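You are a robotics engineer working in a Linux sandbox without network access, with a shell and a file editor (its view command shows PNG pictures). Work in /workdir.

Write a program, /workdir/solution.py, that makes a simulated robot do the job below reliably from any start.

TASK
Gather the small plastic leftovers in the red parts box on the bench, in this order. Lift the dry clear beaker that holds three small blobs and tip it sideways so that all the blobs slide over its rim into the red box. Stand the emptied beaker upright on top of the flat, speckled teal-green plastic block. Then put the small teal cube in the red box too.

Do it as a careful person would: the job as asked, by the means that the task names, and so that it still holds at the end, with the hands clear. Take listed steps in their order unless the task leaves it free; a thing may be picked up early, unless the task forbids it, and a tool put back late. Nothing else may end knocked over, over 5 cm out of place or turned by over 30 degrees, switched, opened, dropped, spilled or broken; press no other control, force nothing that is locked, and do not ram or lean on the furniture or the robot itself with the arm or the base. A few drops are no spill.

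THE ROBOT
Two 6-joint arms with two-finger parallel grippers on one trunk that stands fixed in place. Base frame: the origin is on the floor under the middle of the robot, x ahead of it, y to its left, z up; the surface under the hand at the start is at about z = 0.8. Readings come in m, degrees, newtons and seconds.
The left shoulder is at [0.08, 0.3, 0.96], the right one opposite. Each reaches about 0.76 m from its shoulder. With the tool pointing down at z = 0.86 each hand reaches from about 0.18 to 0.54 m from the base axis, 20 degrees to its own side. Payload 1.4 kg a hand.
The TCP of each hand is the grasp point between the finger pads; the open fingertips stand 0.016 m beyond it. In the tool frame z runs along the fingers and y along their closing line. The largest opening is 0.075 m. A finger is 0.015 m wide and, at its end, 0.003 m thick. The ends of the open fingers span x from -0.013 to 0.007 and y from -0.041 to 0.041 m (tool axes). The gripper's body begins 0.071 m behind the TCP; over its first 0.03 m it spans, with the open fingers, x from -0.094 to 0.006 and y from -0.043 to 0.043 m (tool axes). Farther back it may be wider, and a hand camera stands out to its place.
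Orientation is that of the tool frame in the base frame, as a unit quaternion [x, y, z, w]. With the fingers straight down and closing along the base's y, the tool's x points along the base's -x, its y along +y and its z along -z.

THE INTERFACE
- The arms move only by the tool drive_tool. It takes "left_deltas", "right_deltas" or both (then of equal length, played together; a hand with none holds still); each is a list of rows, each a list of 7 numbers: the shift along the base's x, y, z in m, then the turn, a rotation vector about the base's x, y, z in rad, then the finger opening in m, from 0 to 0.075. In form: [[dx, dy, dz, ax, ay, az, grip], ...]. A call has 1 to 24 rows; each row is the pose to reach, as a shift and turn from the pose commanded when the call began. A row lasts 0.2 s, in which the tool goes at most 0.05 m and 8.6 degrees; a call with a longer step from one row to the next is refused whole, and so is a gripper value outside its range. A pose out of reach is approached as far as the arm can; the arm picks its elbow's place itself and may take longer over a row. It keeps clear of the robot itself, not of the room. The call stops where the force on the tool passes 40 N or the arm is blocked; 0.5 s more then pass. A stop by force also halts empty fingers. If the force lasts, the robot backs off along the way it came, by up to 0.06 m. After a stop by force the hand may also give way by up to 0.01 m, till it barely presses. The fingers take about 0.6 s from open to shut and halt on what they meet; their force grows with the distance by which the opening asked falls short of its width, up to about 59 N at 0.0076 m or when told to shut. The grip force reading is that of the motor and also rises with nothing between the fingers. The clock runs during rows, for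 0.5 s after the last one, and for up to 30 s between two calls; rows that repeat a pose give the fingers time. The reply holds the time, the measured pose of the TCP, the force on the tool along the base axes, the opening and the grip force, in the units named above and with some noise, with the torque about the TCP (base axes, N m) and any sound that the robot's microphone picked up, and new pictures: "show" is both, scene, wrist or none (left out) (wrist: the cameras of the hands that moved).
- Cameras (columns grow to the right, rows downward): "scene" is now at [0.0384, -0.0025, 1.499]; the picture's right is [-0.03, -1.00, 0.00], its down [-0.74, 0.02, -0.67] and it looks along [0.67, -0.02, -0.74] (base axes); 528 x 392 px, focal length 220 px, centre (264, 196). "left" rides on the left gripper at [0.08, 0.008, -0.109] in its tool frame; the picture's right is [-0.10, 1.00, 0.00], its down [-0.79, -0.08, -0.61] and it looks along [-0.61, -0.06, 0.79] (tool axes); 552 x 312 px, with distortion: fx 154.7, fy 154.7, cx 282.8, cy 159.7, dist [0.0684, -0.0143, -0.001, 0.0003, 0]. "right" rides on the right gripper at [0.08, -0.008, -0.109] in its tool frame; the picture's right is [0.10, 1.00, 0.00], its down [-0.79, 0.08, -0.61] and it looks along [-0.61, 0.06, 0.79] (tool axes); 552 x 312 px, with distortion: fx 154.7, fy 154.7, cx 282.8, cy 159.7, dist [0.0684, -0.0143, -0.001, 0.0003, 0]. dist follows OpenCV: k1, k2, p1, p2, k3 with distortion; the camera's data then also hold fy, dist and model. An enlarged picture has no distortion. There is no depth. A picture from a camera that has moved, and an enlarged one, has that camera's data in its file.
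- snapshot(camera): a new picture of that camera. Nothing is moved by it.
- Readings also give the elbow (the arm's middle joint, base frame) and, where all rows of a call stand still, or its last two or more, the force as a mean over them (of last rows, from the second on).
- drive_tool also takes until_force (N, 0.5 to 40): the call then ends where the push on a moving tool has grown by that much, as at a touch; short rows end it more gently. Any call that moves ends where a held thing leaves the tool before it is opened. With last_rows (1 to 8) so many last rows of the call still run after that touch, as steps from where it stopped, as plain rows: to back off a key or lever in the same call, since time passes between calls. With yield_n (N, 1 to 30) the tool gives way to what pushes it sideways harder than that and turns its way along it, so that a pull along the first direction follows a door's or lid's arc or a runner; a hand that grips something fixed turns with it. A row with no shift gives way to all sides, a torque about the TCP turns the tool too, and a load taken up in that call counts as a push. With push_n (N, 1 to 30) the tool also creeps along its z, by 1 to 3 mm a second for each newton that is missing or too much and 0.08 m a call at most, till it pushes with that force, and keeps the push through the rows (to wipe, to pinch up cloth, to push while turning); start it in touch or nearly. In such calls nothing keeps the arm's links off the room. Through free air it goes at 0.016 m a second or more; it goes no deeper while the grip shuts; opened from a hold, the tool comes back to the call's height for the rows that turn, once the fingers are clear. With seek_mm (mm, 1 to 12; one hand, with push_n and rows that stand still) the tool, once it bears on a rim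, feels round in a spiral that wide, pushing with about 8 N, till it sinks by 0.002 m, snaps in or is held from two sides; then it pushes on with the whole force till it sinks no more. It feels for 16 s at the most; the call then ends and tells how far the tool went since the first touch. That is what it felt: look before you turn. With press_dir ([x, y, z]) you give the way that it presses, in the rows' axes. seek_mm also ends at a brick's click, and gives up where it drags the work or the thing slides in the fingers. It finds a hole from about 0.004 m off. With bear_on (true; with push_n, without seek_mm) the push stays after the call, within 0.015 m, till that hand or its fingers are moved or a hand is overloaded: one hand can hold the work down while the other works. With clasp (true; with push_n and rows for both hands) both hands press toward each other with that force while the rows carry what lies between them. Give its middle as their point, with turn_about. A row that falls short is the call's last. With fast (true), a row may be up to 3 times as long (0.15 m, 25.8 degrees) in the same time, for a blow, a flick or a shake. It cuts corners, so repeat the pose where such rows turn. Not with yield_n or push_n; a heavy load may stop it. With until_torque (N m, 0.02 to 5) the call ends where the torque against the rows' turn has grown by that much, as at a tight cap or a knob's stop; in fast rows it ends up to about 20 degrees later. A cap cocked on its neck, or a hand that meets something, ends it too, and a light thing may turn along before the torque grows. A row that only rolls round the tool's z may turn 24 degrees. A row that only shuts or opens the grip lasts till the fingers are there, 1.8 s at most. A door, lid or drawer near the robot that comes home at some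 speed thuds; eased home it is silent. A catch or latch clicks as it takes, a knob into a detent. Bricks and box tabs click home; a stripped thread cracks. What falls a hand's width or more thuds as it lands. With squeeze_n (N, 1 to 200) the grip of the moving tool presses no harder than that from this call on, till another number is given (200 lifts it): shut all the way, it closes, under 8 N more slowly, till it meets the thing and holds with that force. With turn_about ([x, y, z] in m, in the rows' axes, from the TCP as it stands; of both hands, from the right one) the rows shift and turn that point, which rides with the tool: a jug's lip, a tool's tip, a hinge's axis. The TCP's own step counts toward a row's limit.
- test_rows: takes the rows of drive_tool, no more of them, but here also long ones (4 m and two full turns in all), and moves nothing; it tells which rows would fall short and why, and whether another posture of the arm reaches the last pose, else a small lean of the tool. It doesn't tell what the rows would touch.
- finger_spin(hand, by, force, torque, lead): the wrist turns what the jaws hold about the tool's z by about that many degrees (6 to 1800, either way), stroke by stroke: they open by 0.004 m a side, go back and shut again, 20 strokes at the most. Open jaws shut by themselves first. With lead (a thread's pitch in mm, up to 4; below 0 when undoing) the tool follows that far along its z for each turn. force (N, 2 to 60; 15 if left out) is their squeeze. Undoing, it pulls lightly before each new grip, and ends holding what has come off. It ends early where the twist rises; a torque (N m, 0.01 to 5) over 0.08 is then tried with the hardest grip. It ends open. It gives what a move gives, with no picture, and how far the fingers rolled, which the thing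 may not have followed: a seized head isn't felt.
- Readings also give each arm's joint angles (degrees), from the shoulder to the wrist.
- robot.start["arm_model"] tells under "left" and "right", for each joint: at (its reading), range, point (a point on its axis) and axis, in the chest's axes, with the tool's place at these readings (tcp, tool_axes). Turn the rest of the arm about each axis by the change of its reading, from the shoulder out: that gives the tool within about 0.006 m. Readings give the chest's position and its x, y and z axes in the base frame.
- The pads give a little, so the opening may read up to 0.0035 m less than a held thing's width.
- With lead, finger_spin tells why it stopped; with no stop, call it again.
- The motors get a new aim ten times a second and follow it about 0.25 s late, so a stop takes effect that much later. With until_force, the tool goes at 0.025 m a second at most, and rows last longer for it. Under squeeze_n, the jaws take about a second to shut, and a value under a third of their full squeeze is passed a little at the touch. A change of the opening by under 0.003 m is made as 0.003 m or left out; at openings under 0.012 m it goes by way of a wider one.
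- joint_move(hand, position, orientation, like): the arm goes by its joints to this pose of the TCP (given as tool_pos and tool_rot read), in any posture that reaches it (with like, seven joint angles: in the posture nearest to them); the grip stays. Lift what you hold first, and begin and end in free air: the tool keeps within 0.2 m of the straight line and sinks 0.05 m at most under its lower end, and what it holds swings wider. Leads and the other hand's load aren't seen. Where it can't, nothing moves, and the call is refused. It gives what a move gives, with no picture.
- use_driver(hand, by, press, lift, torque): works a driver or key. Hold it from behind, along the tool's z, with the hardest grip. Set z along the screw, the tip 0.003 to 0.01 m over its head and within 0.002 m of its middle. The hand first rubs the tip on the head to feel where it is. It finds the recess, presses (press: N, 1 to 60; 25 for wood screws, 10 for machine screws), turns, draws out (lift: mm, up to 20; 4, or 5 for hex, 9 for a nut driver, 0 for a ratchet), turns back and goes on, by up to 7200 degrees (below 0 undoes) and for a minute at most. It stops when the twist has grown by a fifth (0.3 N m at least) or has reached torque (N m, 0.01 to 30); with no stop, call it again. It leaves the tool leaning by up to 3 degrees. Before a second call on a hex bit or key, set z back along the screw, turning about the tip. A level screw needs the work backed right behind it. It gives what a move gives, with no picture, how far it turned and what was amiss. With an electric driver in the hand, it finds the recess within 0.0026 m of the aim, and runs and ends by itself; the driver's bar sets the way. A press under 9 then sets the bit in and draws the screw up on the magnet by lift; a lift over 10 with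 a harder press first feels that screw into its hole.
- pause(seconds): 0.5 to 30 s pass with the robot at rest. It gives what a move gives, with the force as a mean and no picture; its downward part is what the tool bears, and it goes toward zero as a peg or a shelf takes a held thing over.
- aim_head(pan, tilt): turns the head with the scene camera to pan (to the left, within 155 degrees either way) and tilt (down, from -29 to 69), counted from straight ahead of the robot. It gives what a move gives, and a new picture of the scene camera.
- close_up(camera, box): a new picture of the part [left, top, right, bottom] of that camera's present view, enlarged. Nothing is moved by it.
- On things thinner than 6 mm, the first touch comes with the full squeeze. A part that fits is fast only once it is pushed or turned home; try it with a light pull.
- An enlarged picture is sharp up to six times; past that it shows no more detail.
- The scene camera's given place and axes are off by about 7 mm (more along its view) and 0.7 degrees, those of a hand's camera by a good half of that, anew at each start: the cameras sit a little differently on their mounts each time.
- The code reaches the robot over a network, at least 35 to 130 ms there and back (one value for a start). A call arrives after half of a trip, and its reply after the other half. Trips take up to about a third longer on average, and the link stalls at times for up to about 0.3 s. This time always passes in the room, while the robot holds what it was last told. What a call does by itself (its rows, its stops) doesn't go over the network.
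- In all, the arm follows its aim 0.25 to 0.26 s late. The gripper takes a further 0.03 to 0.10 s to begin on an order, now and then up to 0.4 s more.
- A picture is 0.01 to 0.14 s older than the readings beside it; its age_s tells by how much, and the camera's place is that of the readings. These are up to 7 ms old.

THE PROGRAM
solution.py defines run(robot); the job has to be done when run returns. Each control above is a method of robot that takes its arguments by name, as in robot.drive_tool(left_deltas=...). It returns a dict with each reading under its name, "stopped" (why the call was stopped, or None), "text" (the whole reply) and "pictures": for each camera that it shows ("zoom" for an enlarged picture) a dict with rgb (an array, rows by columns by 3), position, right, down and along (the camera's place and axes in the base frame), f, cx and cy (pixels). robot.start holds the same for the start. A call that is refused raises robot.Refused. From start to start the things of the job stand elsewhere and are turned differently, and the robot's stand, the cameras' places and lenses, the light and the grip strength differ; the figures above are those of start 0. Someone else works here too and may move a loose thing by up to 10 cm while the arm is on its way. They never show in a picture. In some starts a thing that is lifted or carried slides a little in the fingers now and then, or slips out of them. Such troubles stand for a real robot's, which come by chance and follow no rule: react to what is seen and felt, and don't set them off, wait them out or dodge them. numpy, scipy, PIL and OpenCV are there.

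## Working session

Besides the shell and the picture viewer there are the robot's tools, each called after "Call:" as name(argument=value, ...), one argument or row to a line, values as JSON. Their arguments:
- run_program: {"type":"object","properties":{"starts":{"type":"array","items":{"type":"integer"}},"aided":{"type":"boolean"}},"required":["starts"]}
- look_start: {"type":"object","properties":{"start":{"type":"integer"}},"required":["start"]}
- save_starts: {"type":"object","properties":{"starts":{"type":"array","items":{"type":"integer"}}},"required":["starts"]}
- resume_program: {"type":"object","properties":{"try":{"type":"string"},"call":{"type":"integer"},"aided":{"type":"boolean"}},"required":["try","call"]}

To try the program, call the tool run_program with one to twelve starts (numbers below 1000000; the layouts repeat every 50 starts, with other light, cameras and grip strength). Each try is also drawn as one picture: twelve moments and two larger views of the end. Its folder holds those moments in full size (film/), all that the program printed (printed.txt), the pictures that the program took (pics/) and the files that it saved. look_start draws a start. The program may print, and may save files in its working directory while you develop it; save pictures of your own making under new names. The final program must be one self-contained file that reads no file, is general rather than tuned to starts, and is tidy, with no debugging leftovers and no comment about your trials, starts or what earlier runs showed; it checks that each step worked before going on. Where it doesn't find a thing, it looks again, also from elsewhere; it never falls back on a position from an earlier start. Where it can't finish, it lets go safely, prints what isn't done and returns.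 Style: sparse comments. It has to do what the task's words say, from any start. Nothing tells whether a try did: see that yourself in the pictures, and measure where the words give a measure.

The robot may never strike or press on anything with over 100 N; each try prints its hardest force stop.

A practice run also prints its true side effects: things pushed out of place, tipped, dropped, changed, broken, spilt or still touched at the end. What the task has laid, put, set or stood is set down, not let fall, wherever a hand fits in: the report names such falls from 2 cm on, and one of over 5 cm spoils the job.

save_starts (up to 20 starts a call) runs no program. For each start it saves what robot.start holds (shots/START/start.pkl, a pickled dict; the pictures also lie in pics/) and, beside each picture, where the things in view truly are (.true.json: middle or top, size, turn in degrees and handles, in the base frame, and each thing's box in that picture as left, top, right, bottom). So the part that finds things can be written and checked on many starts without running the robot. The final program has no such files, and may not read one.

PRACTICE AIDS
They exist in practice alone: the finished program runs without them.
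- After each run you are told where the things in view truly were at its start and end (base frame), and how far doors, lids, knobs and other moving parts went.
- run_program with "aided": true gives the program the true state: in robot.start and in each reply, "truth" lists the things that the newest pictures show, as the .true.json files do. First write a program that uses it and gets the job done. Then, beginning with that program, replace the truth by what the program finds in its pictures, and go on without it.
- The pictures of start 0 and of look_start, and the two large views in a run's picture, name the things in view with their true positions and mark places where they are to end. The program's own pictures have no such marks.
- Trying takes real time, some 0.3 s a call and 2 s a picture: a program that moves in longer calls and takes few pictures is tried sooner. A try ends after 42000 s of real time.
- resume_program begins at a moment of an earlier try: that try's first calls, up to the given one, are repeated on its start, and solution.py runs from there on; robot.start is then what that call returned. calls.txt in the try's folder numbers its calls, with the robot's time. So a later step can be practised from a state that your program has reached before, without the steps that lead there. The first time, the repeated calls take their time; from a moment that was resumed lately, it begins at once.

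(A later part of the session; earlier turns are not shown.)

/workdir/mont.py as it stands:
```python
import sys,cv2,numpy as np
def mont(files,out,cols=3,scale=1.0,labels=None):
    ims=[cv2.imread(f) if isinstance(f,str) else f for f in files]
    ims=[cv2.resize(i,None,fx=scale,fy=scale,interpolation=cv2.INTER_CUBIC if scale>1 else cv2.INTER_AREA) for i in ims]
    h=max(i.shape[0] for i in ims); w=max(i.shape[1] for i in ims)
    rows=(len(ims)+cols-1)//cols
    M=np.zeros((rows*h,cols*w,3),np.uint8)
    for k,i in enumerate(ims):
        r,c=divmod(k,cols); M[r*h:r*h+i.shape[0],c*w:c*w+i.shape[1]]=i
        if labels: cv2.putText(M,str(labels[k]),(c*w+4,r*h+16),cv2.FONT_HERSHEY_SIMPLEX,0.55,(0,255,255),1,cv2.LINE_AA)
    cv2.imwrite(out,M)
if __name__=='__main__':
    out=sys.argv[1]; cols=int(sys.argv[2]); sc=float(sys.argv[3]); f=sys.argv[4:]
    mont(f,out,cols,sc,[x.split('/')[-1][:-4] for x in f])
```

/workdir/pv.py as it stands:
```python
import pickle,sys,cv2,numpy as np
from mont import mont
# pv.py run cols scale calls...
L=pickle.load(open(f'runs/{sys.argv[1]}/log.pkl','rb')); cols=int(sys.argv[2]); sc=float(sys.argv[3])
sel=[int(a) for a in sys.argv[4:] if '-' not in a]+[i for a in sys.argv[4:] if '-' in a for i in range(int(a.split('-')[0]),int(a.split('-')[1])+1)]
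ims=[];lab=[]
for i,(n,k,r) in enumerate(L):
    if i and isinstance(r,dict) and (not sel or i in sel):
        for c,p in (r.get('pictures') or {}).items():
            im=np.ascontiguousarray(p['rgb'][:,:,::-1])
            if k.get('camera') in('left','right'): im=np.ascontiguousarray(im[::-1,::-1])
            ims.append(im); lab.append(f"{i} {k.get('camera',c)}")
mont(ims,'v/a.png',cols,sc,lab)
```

```bash
cd /workdir && cut -c1-190 runs/010_start10/log.txt | sed -n '8,200p'; python pv.py 010_start10 4 0.7
```

```text
  survey {'box': [0.6639, -0.0934, 132.6648], 'block': [0.4408, 0.0815, 146.5622], 'cube': [0.3392, 0.025, 18.7258], 'beaker': [0.6947, 0.1128, 33.0]}
== take_beaker
  plan_beaker (np.float64(5.216127017187597), 'left', 32.0, np.float64(-16.42979799035729))
#8 t15.7 l n17 d[ 151.6 -380.7  -88.3] p[0.4789, 0.0444, 0.9919] q[31 36 56 61 90  1] F[-4.6, 3.9, -2.0] gap 0.0751 0.2 
#9 snapshot
  agree {'box': [0.88, 0.0, 69.0], 'block': [1.0, 0.0, 22.0], 'beaker': [0.38, 0.0, 42.0]} J [ 0.3  0.2  0.4  1.  -0.2 -4.1] L [ 0.  -0.  -0.  -0.1  0.  -0. ]
  plan_beaker (np.float64(5.3385587330286866), 'left', 32.0, np.float64(-16.34992971267872))
#10 t19.3 l n9 d[161.   86.1  -5.5] p[0.6394, 0.1292, 0.9904] q[16 42 57 31 90  3] F[0.4, -0.4, 1.4] gap 0.0751 0.2 
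#11 snapshot
  agree {'box': [1.0, 0.0, 67.0], 'beaker': [0.64, 0.0, 42.0]} J [ 0.5  0.   0.6  1.1 -0.1 -3.9] L [-0.  -0.  -0.1 -0.5 -0.4 -0.3]
#12 t21.8 l n8 d[  0.8   4.5 -47.5] p[0.6409, 0.1326, 0.9445] q[16 36 83  1 90  4] F[3.2, 0.1, 2.2] gap 0.0751 0.0 
#13 t23.6 l n6 d[ -0.3   1.  -41.7] p[0.6419, 0.1334, 0.903] q[16 40 88 -7 90  4] F[-0.1, -0.3, 1.9] gap 0.0751 0.0 
  settled [ 1.3 -0.2  0.2] side 0.2 [-0.3  0.1  0.1]
#14 snapshot
  agree {'box': [0.99, 0.0, 72.0]} J [ 0.4  0.5 -0.6  2.  -0.  -4.1] L [ 0.2 -0.   0.2  1.5 -0.5 -0. ]
#15 close_up
#16 t26.0 l n7 d[ 19.7  -7.  -13.2] p[0.6607, 0.1279, 0.8859] q[16 45 82 -7 90  4] F[-6.6, 1.3, 1.1] gap 0.0751 0.0 
#17 t27.1 l n3 d[ 0.9 -1.5  3.9] p[0.6622, 0.1264, 0.8892] q[16 45 81 -6 89  4] F[-4.9, 0.4, 0.7] gap 0.0751 0.0 
  settled [ 0.6  0.  -0.7] side 0.2 [ 0.  -0.1 -0. ]
#18 t30.7 l n15 d[ 33.9  -9.9 -15.2] p[0.696, 0.1162, 0.8758] q[16 55 67 -2 90  4] F[-7.1, 1.9, 1.2] gap 0.0751 0.1 
  settled [-0.1 -0.3  1.7] side -0.3 [-0.  -0.2 -0. ]
#19 close_up
#20 t32.8 l n5 d[0. 0. 0.] p[0.697, 0.1162, 0.8762] q[16 55 67 -2 90  4] F[1.3, -0.5, 1.8] gap 0.0678 29.9 
#21 t34.8 l n7 d[ -0.1   0.  101.7] p[0.6943, 0.117, 0.9525] q[16 53 51 19 89  4] F[-2.6, 1.2, -2.8] gap 0.0678 29.5 
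#22 close_up
== pour
#23 t37.7 l n14 d[  23.5 -170.1   50.5] p[0.7138, -0.0206, 1.012] q[ 27  72  14  25  83 -48] F[0.5, -0.6, -2.6] gap 0.0678 29.2 
#24 snapshot
  agree {'box': [0.97, 0.0, 72.0]} J [ 0.3  0.7 -1.   2.3 -0.1 -4.1] L [ 0.1  0.2 -0.  -0.2  1.3  0.5]
#25 t39.5 l n21 d[ -4.5 -42.5   7.5] p[0.7232, -0.0587, 1.0162] q[ 30  76  14  13  84 -60] F[0.9, 0.4, -1.7] gap 0.0678 29.8 
#26 t40.5 l n22 d[-14.6  -4.2  15.1] p[0.7247, -0.0602, 1.0421] q[ 30  75  13  10  84 -60] F[-0.3, 0.6, -3.7] gap 0.0678 30.0 
#27 t41.5 l n21 d[-18.   -1.6 -10.3] p[0.7218, -0.0598, 1.0876] q[ 30  72  13   7  84 -61] F[0.1, 1.0, -1.8] gap 0.0678 30.1 
#28 t42.5 l n21 d[-18.3  -0.2 -55.6] p[0.7249, -0.0616, 1.0649] q[ 30  76   9   9  84 -61] F[-2.9, 2.5, -7.0] gap 0.0678 29.3 
  settled [18.3  1.9 83. ] side 82.3 [-18.4  21.2  -4.4]
#29 t47.9 l n24 d[ -5.3  -4.6 -48.8] p[0.7303, -0.0723, 1.0725] q[ 32  86   2  -4  88 -81] F[2.2, -0.3, 1.0] gap 0.0678 29.0 
#30 t53.3 l n24 d[-31.8  -1.4  -9.9] p[0.6994, -0.0776, 1.064] q[  32   99    1  -37   83 -109] F[-1.2, 0.1, 1.9] gap 0.0678 28.5 
#31 t55.1 l n6 d[-1.2 -0.5  0.2] p[0.6995, -0.0775, 1.0639] q[  32   99    1  -37   83 -109] F[-1.9, 0.6, 0.3] gap 0.0678 29.0 
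#32 close_up
#33 t60.6 l n24 d[ 19.5  21.8 -85.5] p[0.7041, -0.0503, 0.9659] q[ 30  82   2  30  81 -63] F[2.2, -1.5, -1.0] gap 0.0678 29.2 
#34 t61.5 l n2 d[ -4.7   3.3 -17.4] p[0.6987, -0.0468, 0.955] q[ 29  82   2  33  80 -61] F[2.7, -2.8, -1.5] gap 0.0678 29.4 
== stand_beaker
#35 t67.5 l n24 d[-323.6  164.3   30.1] p[0.5099, 0.0468, 1.0181] q[31 61  2 89 95  3] F[-2.6, 0.8, -3.2] gap 0.0678 29.0 stopped in row 24 (left hand): the arm was blocked; the commanded po
Setback: the left arm was stopped: stopped in row 24 (left hand): the arm was blocked; the commanded pose is now the measured one
#36 t68.4 l n21 d[-124.1  405.1   63.6] p[0.5099, 0.0468, 1.0181] q[31 61  2 89 95  3] F[-0.8, 2.2, -2.5] gap 0.0678 28.6 
#37 close_up
#38 close_up
  survey {'box': [0.6646, -0.093, 132.8461], 'block': [0.4411, 0.0817, 146.8498], 'cube': [0.3396, 0.0251, 18.5263]}
== stand_beaker
#39 t69.7 l n24 d[-134.4   70.5  -33. ] p[0.5099, 0.0468, 1.0181] q[31 61  2 89 95  3] F[-1.6, 2.7, -3.0] gap 0.0678 29.2 
#40 t70.5 l n1 d[0. 0. 0.] p[0.5099, 0.0468, 1.018] q[31 61  2 89 95  3] F[-2.5, 2.1, -3.2] gap 0.0678 29.1 
#41 snapshot
  agree {'box': [0.33, 0.28, 69.0], 'block': [1.0, 0.0, 12.0]} J [ 0.3  0.7 -1.1  2.5 -0.1 -4.1] L [ 0.1  0.   0.  -1.   0.7  1.1]
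Setback: the box is not where it was
#42 t71.5 l n22 d[-124.1  405.1   63.7] p[0.5099, 0.0468, 1.018] q[31 61  2 89 95  3] F[-2.7, 2.1, -3.2] gap 0.0678 29.0 
#43 close_up
#44 close_up
  survey {'box': [0.6646, -0.0933, 132.8073], 'block': [0.4413, 0.0817, 146.8108], 'cube': [0.3398, 0.0251, 18.6199]}
== stand_beaker
#45 t72.8 l n24 d[-133.2   71.1  -33.8] p[0.5099, 0.0468, 1.0179] q[31 61  2 89 95  3] F[-1.3, 1.7, -3.9] gap 0.0678 28.9 
#46 t73.5 l n1 d[0. 0. 0.] p[0.5099, 0.0468, 1.0179] q[31 61  2 89 95  3] F[-2.8, 2.0, -3.4] gap 0.0678 29.0 
#47 snapshot
  agree {'box': [0.38, 0.26, 69.0], 'block': [1.0, 0.0, 12.0]} J [ 0.4  0.6 -1.1  2.6 -0.1 -4.2] L [ 0.1  0.   0.  -1.1  0.7  1.6]
Setback: the box is not where it was
#48 t74.6 l n22 d[-124.1  405.1   63.8] p[0.5098, 0.0468, 1.0178] q[31 61  2 89 95  3] F[-1.8, 2.2, -3.2] gap 0.0678 29.5 
#49 close_up
#50 close_up
  survey {'box': [0.6643, -0.0934, 132.7978], 'block': [0.4411, 0.0816, 146.689], 'cube': [0.3395, 0.0251, 18.3133]}
== stand_beaker
#51 t76.0 l n24 d[-132.9   71.1  -34.2] p[0.5098, 0.0468, 1.0177] q[31 61  2 89 95  3] F[-2.1, 0.6, -3.5] gap 0.0678 29.2 
#52 t76.8 l n1 d[0. 0. 0.] p[0.5098, 0.0468, 1.0177] q[31 61  2 89 95  3] F[-2.5, 2.0, -3.1] gap 0.0678 29.0 
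#53 snapshot
  agree {'box': [0.38, 0.3, 69.0], 'block': [1.0, 0.0, 12.0]} J [ 0.4  0.6 -1.1  2.6 -0.  -4.2] L [ 0.2 -0.   0.  -1.2  0.6  1.9]
Setback: the box is not where it was
#54 t77.9 l n21 d[-124.   405.1   64. ] p[0.5098, 0.0468, 1.0177] q[31 61  2 89 95  3] F[-2.8, 2.2, -2.2] gap 0.0678 29.4 
#55 close_up
#56 close_up
  survey {'box': [0.6642, -0.0936, 132.7716], 'block': [0.4411, 0.0815, 146.698], 'cube': [0.3395, 0.0249, 17.7954]}
== stand_beaker
#57 t79.3 l n24 d[-132.7   71.1  -34.5] p[0.5098, 0.0468, 1.0176] q[31 61  2 89 95  3] F[-1.9, 1.1, -2.3] gap 0.0678 29.1 
#58 t80.1 l n1 d[0. 0. 0.] p[0.5098, 0.0468, 1.0176] q[31 61  2 89 95  3] F[-2.6, 1.1, -2.1] gap 0.0678 29.3 
#59 snapshot
  agree {'box': [0.36, 0.28, 69.0], 'block': [1.0, 0.0, 12.0]} J [ 0.5  0.6 -1.1  2.7  0.  -4.2] L [ 0.2 -0.   0.  -1.3  0.5  2.2]
Setback: the box is not where it was
#60 t81.1 l n21 d[-124.   405.1   64.1] p[0.5096, 0.047, 1.0173] q[31 61  2 89 95  3] F[-1.9, 0.8, -2.6] gap 0.0678 29.0 
#61 close_up
#62 close_up
  survey {'box': [0.6641, -0.0937, 132.7178], 'block': [0.441, 0.0815, 146.6216], 'cube': [0.3393, 0.0249, 17.7676]}
== stand_beaker
#63 t82.5 l n24 d[-132.3   71.   -34.4] p[0.5095, 0.047, 1.0173] q[31 61  2 89 95  3] F[-1.6, 1.6, -2.5] gap 0.0678 29.4 
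#64 t83.3 l n1 d[0. 0. 0.] p[0.5095, 0.047, 1.0172] q[31 61  2 89 95  3] F[-1.4, 1.1, -3.0] gap 0.0678 28.9 
#65 snapshot
  agree {'box': [0.38, 0.28, 69.0], 'block': [1.0, 0.0, 12.0]} J [ 0.5  0.6 -1.1  2.7  0.1 -4.2] L [ 0.2 -0.  -0.  -1.3  0.3  2.3]
Setback: the box is not where it was
```

View /workdir/v/a.png

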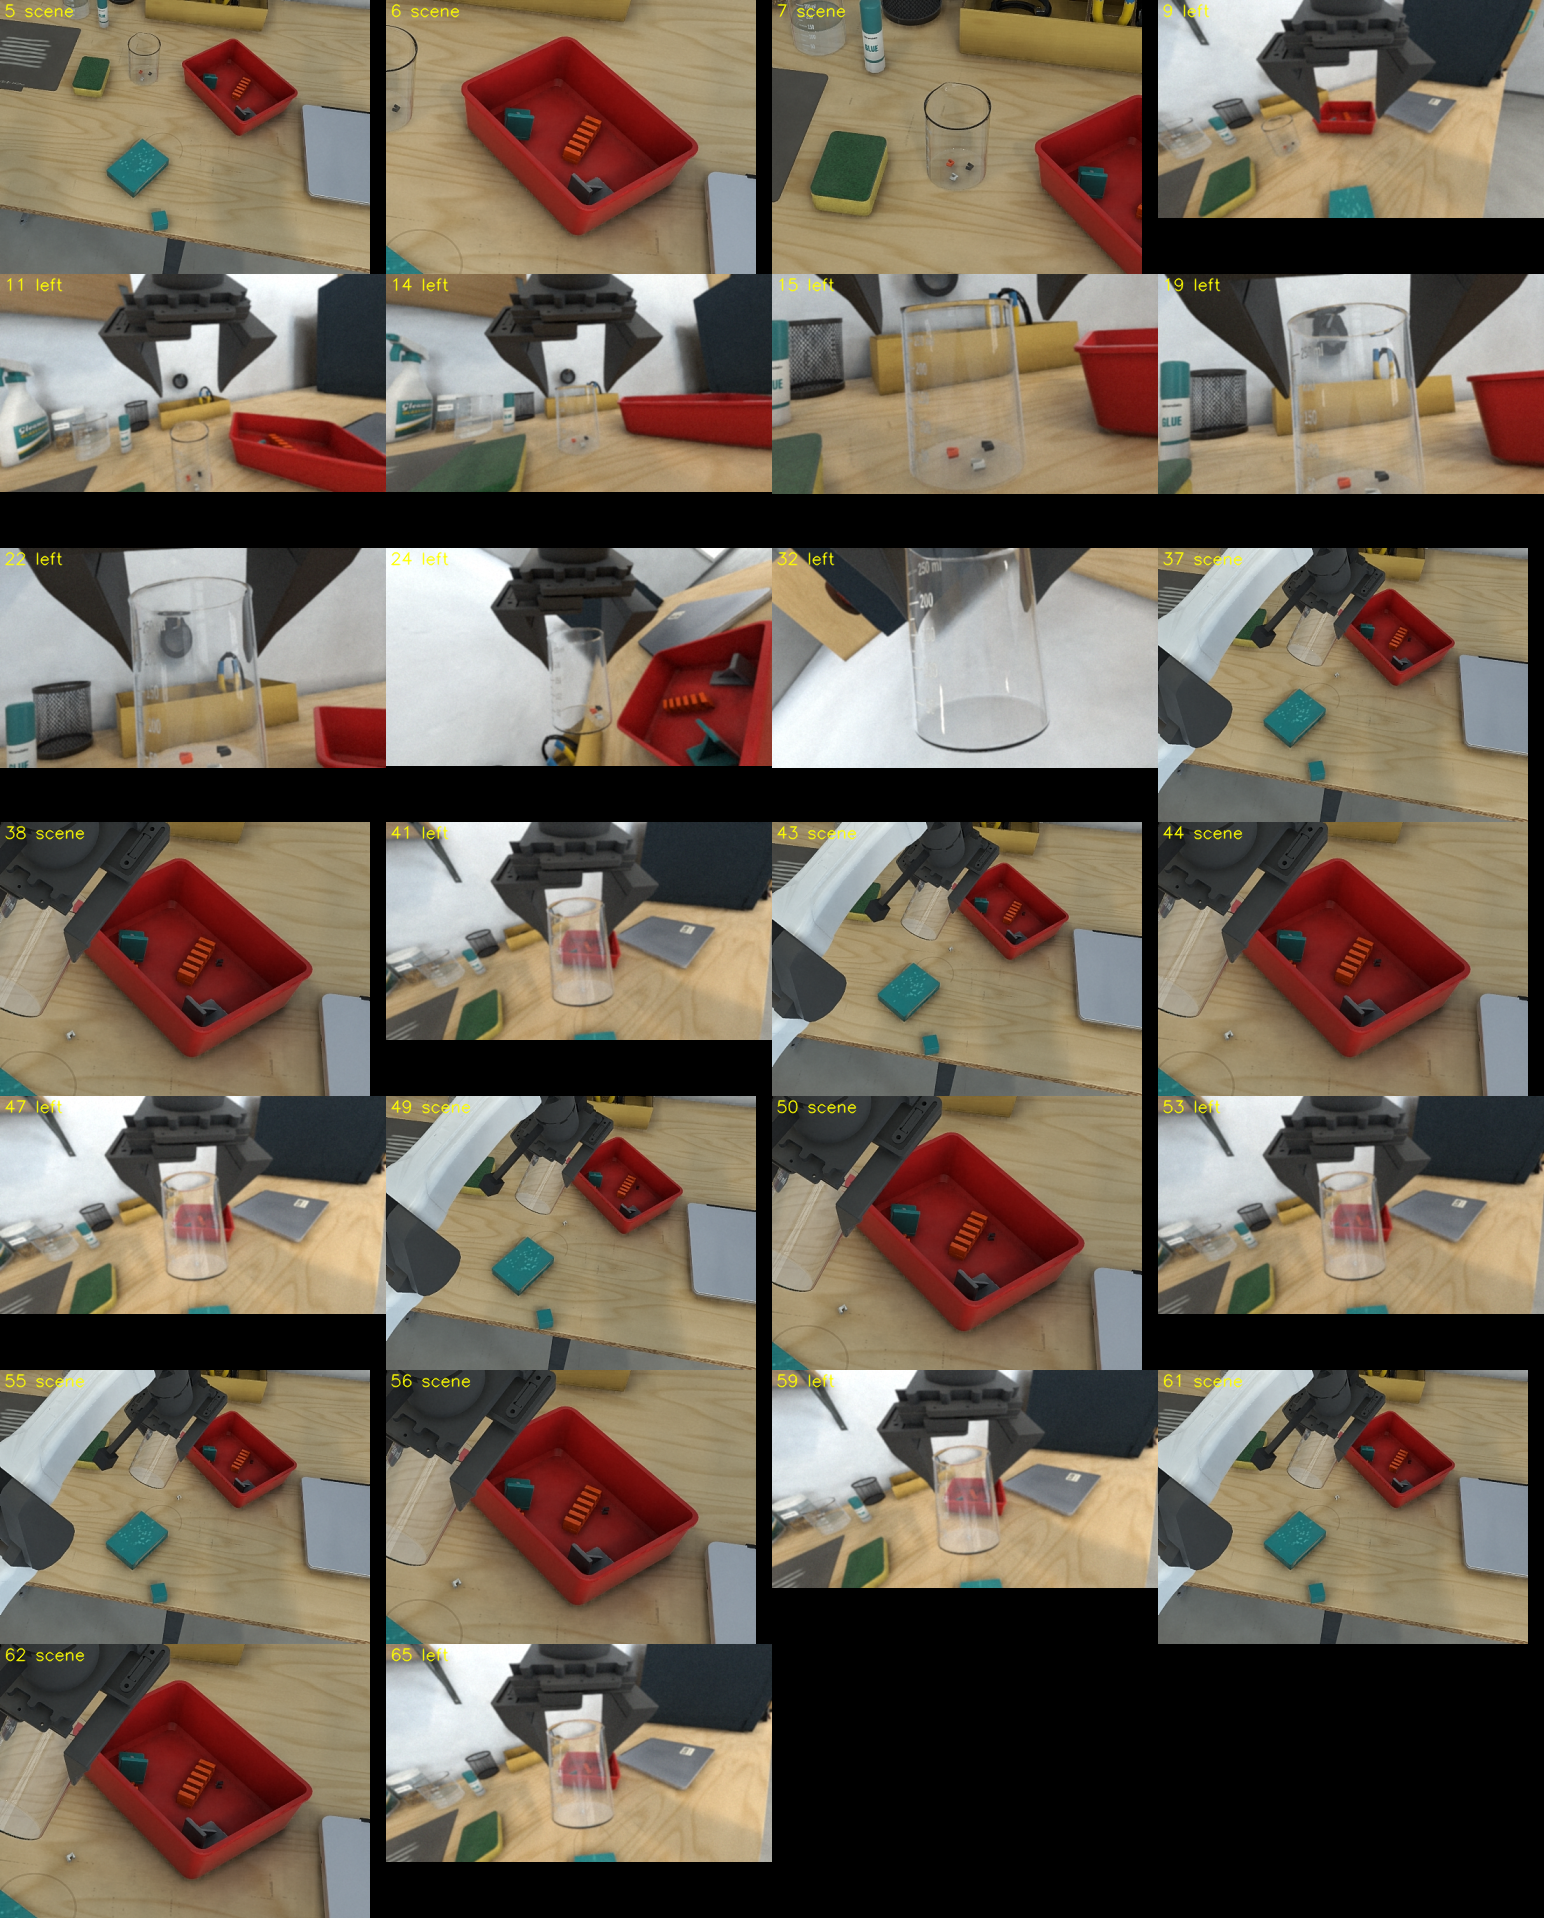

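```bash
cd /workdir && wc -l src/*.py && cat build.sh dbg.py lib.py
```

```text
  125 src/a_kin.py
  189 src/b_vision.py
  179 src/c_belief.py
  167 src/d_plan.py
   99 src/e_arm.py
  361 src/f_job.py
 1120 total
#!/bin/bash
# build.sh final | dbg | <experiment file>
cd /workdir
case "$1" in
 final) cat src/[a-y]_*.py > solution.py;;
 dbg) cat src/[a-y]_*.py dbg.py > solution.py;;
 *) cat src/[a-y]_*.py "$1" dbg.py > solution.py;;
esac
python -m py_compile solution.py && wc -l solution.py


import pickle as _pickle, functools as _ft, traceback as _tb
_real_print = print
_logf = open("log.txt", "w", buffering=1)
print = _ft.partial(print, file=_logf)
np.set_printoptions(precision=4, suppress=True, linewidth=200)


class _Proxy:
    def __init__(s, robot):
        s._r = robot; s.start = robot.start; s.Refused = robot.Refused; s.log = [("start", {}, robot.start)]
    def __getattr__(s, name):
        def call(**kw):
            try:
                r = getattr(s._r, name)(**kw)
            except s._r.Refused as e:
                print("REFUSED", name, e); s.log.append((name, kw, str(e))); raise
            s.log.append((name, kw, r))
            if name == "drive_tool":
                h = "left" if "left_deltas" in kw else "right"; rows = kw[h + "_deltas"]
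                print(f"#{len(s.log)-1} t{r['time_s']} {h[0]} n{len(rows)} d{np.round(np.array(rows[-1][:3])*1000,1)} p{r[h+'_tool_pos']} q{np.round(np.delete(r[h+'_joint angles'],2)).astype(int)} F{r[h+'_wrist_force']} gap {r[h+'_finger_gap']} {r[h+'_grasp_force']}", r["stopped"] or "")
            else:
                print(f"#{len(s.log)-1} {name}")
            return r
        return call


def _wrap(cls, name, after):
    f = getattr(cls, name) if cls else globals()[name]
    def g(*a, **k):
        r = f(*a, **k); after(r, *a, **k); return r
    setattr(cls, name, g) if cls else globals().__setitem__(name, g)


_wrap(Belief, "agreement", lambda r, b, v, n: print("  agree", {k: np.round(x, 2).tolist() for k, x in r.items()}, "J", np.round(b[v.camera + " joints"], 1) if v.camera in SIDE else "", "L", np.round(b[v.camera + " local"] * [1, 1, 1, 1e3, 1e3, 1e3], 1) if v.camera in SIDE else ""))
_wrap(Job, "survey", lambda r, j: print("  survey", {n: np.round(j.belief[n], 4).tolist() for n in j.standing}))
_wrap(Job, "plan_beaker", lambda r, j, h: print("  plan_beaker", r))
_wrap(Arm, "settle", lambda r, a, p, R, *x, **k: print("  settled", np.round((a.pose()[0] - p) * 1000, 1), "side", round((a.pose()[0] - p) @ R[:, 1] * 1000, 1), np.round(turn_between(R, a.pose()[1]), 1)))
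_wrap(None, "plan_pour", lambda r, *a: None)
for _n in ("take_beaker", "pour", "stand_beaker", "take_cube", "stow_cube"):
    def _mk(n):
        f = getattr(Job, n)
        def g(*a, **k):
            print("==", n); return f(*a, **k)
        setattr(Job, n, g)
    _mk(_n)
_run = run


def run(robot):
    p = _Proxy(robot)
    try:
        _run(p)
    except Exception:
        _tb.print_exc(file=_logf); _real_print(_tb.format_exc()[-600:])
    finally:
        if type(robot).__name__ != "Replay":
            _pickle.dump(p.log, open("log.pkl", "wb"))
import glob,pickle,json,sys,os,time
for f in sorted(glob.glob('/workdir/src/[a-y]_*.py')): exec(compile(open(f).read(),f,'exec'))
from mont import mont
np.set_printoptions(precision=4,suppress=True,linewidth=200)
TN={'box':'red parts box','block':'printed block','cube':'test cube','beaker':'lab beaker'}
def truth(T):
    D={t['name']:t for t in T}
    return {k:np.array([*D[v]['centre'][:2],D[v]['yaw']+(180 if k=='beaker' else 0)]) for k,v in TN.items() if v in D}
def shot_truth(s): return truth(json.load(open(f'/workdir/shots/{s%50}/pics/000_scene.true.json'))['things'])
def bgr(v,S=1): return cv2.resize(np.nan_to_num(v.rgb[:,:,::-1]).astype(np.uint8),None,fx=S,fy=S,interpolation=cv2.INTER_CUBIC)
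def dots(im,uv,S,col=(0,255,0),r=1):
    for u in uv*S:
        if np.isfinite(u).all() and np.abs(u).max()<5000: cv2.circle(im,(int(u[0]),int(u[1])),r,col,-1)
def show(b,v,names,S=1):
    im=bgr(v,S)
    for m in b.marks(v,names):
        uv=b.pixels(v,[m]); o=b.offsets(v,m,3); ok=np.abs(o)<1+0.0008*m[3]
        dots(im,uv[ok],S); dots(im,uv[~ok],S,(255,0,255))
    return im
def tool(r,h): return np.array(r[h+'_tool_pos']),Rotation.from_quat(r[h+'_tool_rot']).as_matrix()
def perr(e,t,n):
    m={'box':180,'block':180,'cube':90,'beaker':360}[n]
    return np.round([*((e[:2]-t[:2])*1000),(e[2]-t[2]+m/2)%m-m/2],1)
```

```bash
cd /workdir && cat src/a_kin.py src/b_vision.py
```

```text
"""Pours the blobs from the beaker into the red box, stands the beaker on the block and puts the cube in the box."""
import cv2
import numpy as np
from scipy.spatial.transform import Rotation

UP = np.array([0.0, 0.0, 1.0])
BENCH = 0.8
SIDE = {"left": 1.0, "right": -1.0}
UPPER, FORE, FORE_BEND, WRIST = 0.264, 0.2522, np.radians(13.76), 0.074
WRIST_TO_TCP = np.array([0.0441, 0.0, 0.1664])
JOINT_LO = np.array([-148.0, -88.0, 13.76, -88.0, 2.0, -118.0])
JOINT_HI = np.array([173.0, 118.0, 175.0, 88.0, 178.0, 118.0])
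OPEN = 0.075


# ---------------------------------------------------------------- geometry

def turn(vector):
    """Rotation matrices of rotation vectors in degrees."""
    v = np.radians(np.asarray(vector, float))
    return Rotation.from_rotvec(v.reshape(-1, 3)).as_matrix().reshape(v.shape[:-1] + (3, 3))


def turn_between(first, second):
    """Rotation vectors in degrees that take the first frames to the second."""
    R = second @ np.swapaxes(first, -1, -2)
    return np.degrees(Rotation.from_matrix(R.reshape(-1, 3, 3)).as_rotvec()).reshape(R.shape[:-1])


def heading(deg):
    a = np.radians(deg)
    return np.stack([np.cos(a), np.sin(a), 0 * a], -1)


def azimuth(v):
    return np.degrees(np.arctan2(v[..., 1], v[..., 0]))


def length(v):
    return np.linalg.norm(v, axis=-1)


def apply(R, v):
    return (R @ np.asarray(v)[..., None])[..., 0]


def combinations(*axes):
    return [g.ravel() for g in np.meshgrid(*[np.asarray(a, float) for a in axes], indexing="ij")]


def tool_frame(yaw, pitch):
    """The fingers point toward yaw, pitch degrees under the horizon, and close along a level line."""
    return turn(np.multiply.outer(yaw, UP)) @ turn(np.multiply.outer(90.0 + np.asarray(pitch), [0, 1, 0]))


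def shoulder(hand):
    return np.array([0.06, 0.3 * SIDE[hand], 0.96])


def joints(hand, p, R):
    s = SIDE[hand]
    w = p - R @ WRIST_TO_TCP - shoulder(hand)
    out = heading(azimuth(w))
    z = R[..., 2]
    pitch = (np.arctan2((z * out).sum(-1), z[..., 2]) + 0.5) % (2 * np.pi) - 0.5
    yaw = np.arcsin(np.clip((z * np.cross(UP, out)).sum(-1), -1, 1))
    x0 = out * np.cos(pitch)[..., None] - UP * np.sin(pitch)[..., None]
    roll = np.arctan2(-(R[..., 1] * x0).sum(-1), (R[..., 0] * x0).sum(-1))
    r = length(w[..., :2]) - 0.02 - WRIST * np.sin(pitch)
    h = w[..., 2] - WRIST * np.cos(pitch)
    bend = np.arccos(np.clip((r * r + h * h - UPPER ** 2 - FORE ** 2) / (2 * UPPER * FORE), -1, 1))
    lift = np.arctan2(r, h) - np.arctan2(FORE * np.sin(bend), UPPER + FORE * np.cos(bend))
    elbow = bend + FORE_BEND
    swing = -s * np.radians(azimuth(w))
    return np.degrees(np.stack([swing, lift, elbow, pitch - lift - elbow, np.pi / 2 + s * yaw, -s * roll], -1))


def links(hand, q):
    """Places of the elbow and of the two wrist joints."""
    out = heading(-SIDE[hand] * q[..., 0])
    slopes = np.radians(np.cumsum(q[..., 1:4], -1)) - [0, FORE_BEND, 0]
    steps = out[..., None, :] * np.sin(slopes)[..., None] + UP * np.cos(slopes)[..., None]
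    return (shoulder(hand) + 0.02 * out)[..., None, :] + np.cumsum(steps * [[UPPER], [FORE], [WRIST]], -2)


def forward(hand, q):
    s = SIDE[hand]
    R = (tool_frame(-s * q[..., 0], q[..., 1:4].sum(-1) - 90)
         @ turn(np.multiply.outer(s * (90 - q[..., 4]), [1, 0, 0])) @ turn(np.multiply.outer(-s * q[..., 5], UP)))
    return links(hand, q)[..., 2, :] + R @ WRIST_TO_TCP, R


def rounded(sx, sy, r, z):
    corner = r * heading(np.arange(0, 91, 22.5)) + [sx / 2 - r, sy / 2 - r, z]
    half = np.concatenate([corner, corner[::-1] * [-1, 1, 1]])
    return np.concatenate([half, half * [-1, -1, 1]])


def cuboid(sx, sy, h):
    return np.array([[x * sx / 2, y * sy / 2, z] for z in (0, h) for x in (-1, 1) for y in (-1, 1)])


def placed(points, pose):
    return points @ turn(pose[2] * UP).T + [pose[0], pose[1], BENCH]


def unplaced(points, pose):
    return (points - [pose[0], pose[1], BENCH]) @ turn(pose[2] * UP)


SIZE = {"box": (0.156, 0.206, 0.06), "block": (0.1, 0.07, 0.022), "cube": (0.025, 0.025, 0.025)}
SHAPE = {
    "box": np.concatenate([rounded(0.156, 0.206, 0.015, 0.06), rounded(0.156, 0.206, 0.015, 0.056),
                           cuboid(0.129, 0.179, 0)[:4]]),
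    "block": cuboid(*SIZE["block"]),
    "cube": cuboid(*SIZE["cube"]),
}
BOX_FLOOR = 0.003
RADIUS, RIM_RADIUS, RIM = 0.035, 0.0347, 0.094
THINGS = ("box", "block", "cube", "beaker")
FINGER_EDGES = np.array([
    [[-0.047, 0.0395, -0.030], [-0.012, 0.0386, 0.016]],
    [[0.005, 0.0401, 0.016], [0.005, 0.045, -0.0114]],
    [[0.005, 0.045, -0.0114], [0.005, 0.0636, -0.056]],
])


# ---------------------------------------------------------------- pictures

def sample(image, uv):
    at = np.nan_to_num(uv, nan=-9.0).astype(np.float32).reshape(-1, uv.shape[-2], 2) - 0.5
    out = cv2.remap(image, at, None, cv2.INTER_LINEAR, borderMode=cv2.BORDER_CONSTANT, borderValue=(np.nan,) * 4)
    return out.reshape(uv.shape[:-1] + image.shape[2:])


def grid(middle, half, step):
    """A level square of points; rows run along x and columns along y."""
    s = np.arange(-half, half + step / 2, step)
    return np.stack(np.broadcast_arrays(s[:, None], s[None], 0.0), -1) + middle


class View:
    """An undistorted picture with its colour maps; position and axes are corrected as the estimate improves."""

    def __init__(self, picture, camera, tool=None, gains=1.0):
        self.camera, self.tool = camera, tool
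        self.f, self.centre = picture["f"], np.array([picture["cx"], picture["cy"]])
        self.position = np.array(picture["position"], float)
        self.axes = np.stack([picture[k] for k in ("right", "down", "along")], 1).astype(float)
        self.given = self.position, self.axes
        rgb = (np.asarray(picture["rgb"]) * gains).astype(np.float32)
        if picture.get("dist") is not None:
            K = np.array([[self.f, 0, self.centre[0] - 0.5], [0, picture["fy"], self.centre[1] - 0.5], [0, 0, 1]])
            u, v = cv2.initUndistortRectifyMap(K, np.asarray(picture["dist"], float), None, K, rgb.shape[1::-1],
                                               cv2.CV_32FC1)
            rgb = sample(rgb, np.dstack([u, v]) + 0.5)
        self.rgb = rgb
        smooth = cv2.GaussianBlur(rgb, (0, 0), 0.7)
        self.chroma = smooth / (smooth.sum(-1, keepdims=True) + 12.0)
        r, g, b = cv2.split(self.chroma)
        teal = np.clip((np.minimum(g, b) - r + 0.02) / 0.2, 0, 1)
        self.score = {"box": np.clip((r - g - 0.08) / 0.34, 0, 1), "block": teal, "cube": teal,
                      "fingers": np.clip(1.4 - smooth.max(-1) / 116, 0, 1)}
        self.grey = np.log(smooth.mean(-1) + 8)
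        self.wood = ((r - b > 0.08) & (r - g > 0.02) & (r - g < 0.14) & (smooth[..., 0] > 50)).astype(np.float32)

    def depth(self, points):
        return (points - self.position) @ self.axes[:, 2]

    def project(self, points):
        d = (points - self.position) @ self.axes
        return self.centre + self.f * d[..., :2] / np.maximum(d[..., 2:], 1e-3)

    def on_plane(self, uv, z):
        ray = self.axes @ np.append((uv - self.centre) / self.f, 1.0)
        return self.position + ray * (z - self.position[2]) / min(ray[2], -1e-3)

    def at(self, image, points):
        return sample(image, self.project(points))

    def normals(self, points, tangents):
        t = self.project(points + 1e-4 * tangents) - self.project(points)
        return np.stack([t[:, 1], -t[:, 0]], 1) / (length(t)[:, None] + 1e-12)

    def outline(self, name, pose):
        """Points on the thing's silhouette and the tangents there, in its own frame."""
        corners = SHAPE[name]
        rays = placed(corners, pose) - self.position
        ahead = rays.mean(0) / length(rays.mean(0))
        right = np.cross(ahead, self.axes[:, 1])
        flat = rays @ np.c_[right, np.cross(ahead, right)] / np.maximum(rays @ ahead, 1e-3)[:, None]
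        hull = cv2.convexHull(flat.astype(np.float32), returnPoints=False)[:, 0]
        gap = max(4 * length(rays.mean(0)) / self.f, sum(SIZE[name][:2]) / 60)
        points, tangents = [np.zeros((0, 3))], [np.zeros((0, 3))]
        for start, end in zip(corners[hull], corners[np.roll(hull, -1)]):
            count = int(round(length(end - start) / gap))
            under_lip = abs(end[2] - start[2]) > 0.04
            if count and not under_lip:
                points.append(start + (np.arange(count)[:, None] + 0.5) / count * (end - start))
                tangents.append(np.tile(end - start, (count, 1)))
        return np.concatenate(points), np.concatenate(tangents)

    def edges(self, name, uv, normals, reach):
        """How far along each normal the thing's colour ends; nan where it shows no edge."""
        s = np.arange(-reach - 2, reach + 2.01, 0.5)
        score = sample(self.score[name], uv[:, None] + s[:, None] * normals[:, None])
        fall = np.nan_to_num(score[:, :-4] - score[:, 4:])
        best = (fall * (1 - 0.4 * (s[2:-2] / (reach + 1)) ** 2)).argmax(1)
        offset = np.where(fall[np.arange(len(uv)), best] > 0.2, s[2:-2][best], np.nan)
        for _ in range(2):
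            colours = sample(self.rgb, uv[:, None] + (offset[:, None] + np.arange(-3, 3.01, 0.5))[..., None]
                             * normals[:, None])
            colours = colours - colours[:, -2:].mean(1, keepdims=True)
            inner = colours[:, :2].mean(1, keepdims=True)
            share = (colours * inner).sum(-1) / ((inner ** 2).sum(-1) + 1e-3)
            shift = 0.5 * share[:, 1:-1].sum(1) - 2.75
            offset = np.where(np.abs(shift) < 2.5, offset + shift, np.nan)
        return offset

    def ridges(self, uv, normals, reach, width):
        """How far along each normal a thin dark line lies; nan where there is none."""
        side = int(round(4 * width))
        s = np.arange(-int(4 * reach) - side, int(4 * reach) + side + 1) / 4
        grey = sample(self.grey, uv[:, None] + s[:, None] * normals[:, None])
        dip = np.nan_to_num(np.minimum(grey[:, :-2 * side], grey[:, 2 * side:]) - grey[:, side:-side])
        return np.where(dip.max(1) > 0.08, s[side:-side][dip.argmax(1)], np.nan)

    def dark_lines(self, points):
        grey = self.at(self.grey, points)
        filled = np.nan_to_num(grey, nan=0.0)
        return np.where(np.isnan(grey), 0, cv2.morphologyEx(filled, cv2.MORPH_BLACKHAT, np.ones((7, 7), np.uint8)))


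def white_balance(picture):
    """Gains for red, green and blue that give the bench its usual colour."""
    view = View(picture, None)
    seen = view.at(view.chroma, grid([0.52, 0.0, BENCH], 0.25, 0.005) * [1, 2, 1]).reshape(-1, 3)
    seen = seen[(seen[:, 0] - seen[:, 2] > 0.05) & (seen[:, 0] - seen[:, 1] < 0.2) & (seen[:, 0] > seen[:, 1])]
    if len(seen) < 200:
        return np.ones(3)
    gains = np.array([0.395, 0.334, 0.242]) / np.median(seen, 0)
    return gains / gains.mean()


def within_reach(p):
    return p[0] > 0.15 and min(length((p - shoulder(hand))[:2]) for hand in SIDE) < 0.78


def in_box(p, box, margin=0.0):
    local = unplaced(np.array([p[0], p[1], BENCH]), box)
    return bool(np.all(np.abs(local[:2]) < np.array(SIZE["box"][:2]) / 2 + margin))


def centroid(polygon):
    m = cv2.moments(polygon)
    return np.array([m["m10"], m["m01"]]) / max(m["m00"], 1e-6)


def find_solids(view, name):
    """Poses at which the thing's silhouette covers a patch of its colour, with the overlap, best first."""
    mask = (np.nan_to_num(view.score[name]) > 0.55).astype(np.uint8)
    mask = cv2.morphologyEx(mask, cv2.MORPH_OPEN, np.ones((3, 3), np.uint8))
    height, found = BENCH + SIZE[name][2] / 2, []
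    for contour in cv2.findContours(mask, cv2.RETR_EXTERNAL, cv2.CHAIN_APPROX_SIMPLE)[0]:
        corners = (contour[:, 0, None] + [[0, 0], [0, 1], [1, 0], [1, 1]]).reshape(-1, 2)
        patch = cv2.convexHull(corners.astype(np.float32))
        middle = view.on_plane(centroid(patch), height)
        if cv2.contourArea(contour) < 25 or not within_reach(middle):
            continue
        fits = []
        for yaw in np.arange(0.0, 180.0, 5.0):
            pose = np.array([middle[0], middle[1], yaw])
            for _ in range(3):
                shape = cv2.convexHull(view.project(placed(SHAPE[name], pose)).astype(np.float32))
                pose[:2] += (middle - view.on_plane(centroid(shape), height))[:2]
            common = cv2.intersectConvexConvex(patch, shape)[0]
            fits.append((common / (cv2.contourArea(patch) + cv2.contourArea(shape) - common), pose))
        found.append(max(fits, key=lambda fit: fit[0]))
    return sorted((fit for fit in found if fit[0] > 0.7), key=lambda fit: -fit[0])


def find_rims(view, middle, half, height):
    """Middles of the dark rings of the beaker's size at this height, with their strength, best first."""
    step = 0.001
    points = grid([middle[0], middle[1], height], half, step)
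    dark = cv2.dilate(np.minimum(view.dark_lines(points), 0.45), np.ones((2, 2), np.uint8))
    ring = grid(np.zeros(3), 0.038, step)
    on_ring = np.abs(length(ring) - RIM_RADIUS) < step
    arcs = [on_ring & (azimuth(ring) % 360 // 30 == k) for k in range(12)]
    arcs = np.sort([cv2.filter2D(dark, -1, arc / arc.sum(), borderType=cv2.BORDER_CONSTANT) for arc in arcs], 0)
    strength = arcs[2:8].mean(0) - cv2.blur(dark, (51, 51))
    peaks = (strength == cv2.dilate(strength, np.ones((41, 41), np.uint8))) & (strength > 0.06)
    return sorted(zip(strength[peaks], points[peaks]), key=lambda rim: -rim[0])


def blob_area(view, foot):
    """Area in mm2 of small orange or dark spots on the bottom of a beaker that stands at foot."""
    points = grid(foot + 0.006 * UP, 0.04, 0.0005)
    r, g, _ = cv2.split(np.nan_to_num(view.at(view.chroma, points)))
    spot = cv2.getStructuringElement(cv2.MORPH_ELLIPSE, (29, 29))
    orange = cv2.morphologyEx(r - g, cv2.MORPH_TOPHAT, spot) > 0.12
    dark = cv2.morphologyEx(np.nan_to_num(view.at(view.grey, points)), cv2.MORPH_BLACKHAT, spot) > 0.5
    inside = length((points - foot)[..., :2]) < 0.031
    return 0.25 * np.sum((orange | dark) & inside)


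def find_spout(view, beaker):
    angles = np.arange(0.0, 360.0, 3.0)
    radii = np.arange(0.029, 0.0451, 0.0005)
    dark = view.dark_lines(placed(heading(angles)[:, None] * radii[:, None] + RIM * UP, [*beaker[:2], 0.0]))
    dark = np.minimum(dark, 0.5)
    bulge = dark[:, (radii > 0.0368) & (radii < 0.0405)].mean(1) - 0.5 * dark[:, np.abs(radii - 0.034) < 0.001].mean(1)
    near, wide = [sum(np.roll(bulge, k) for k in range(-n, n + 1)) / (2 * n + 1) for n in (2, 8)]
    return angles[np.argmax(near - wide)]
```

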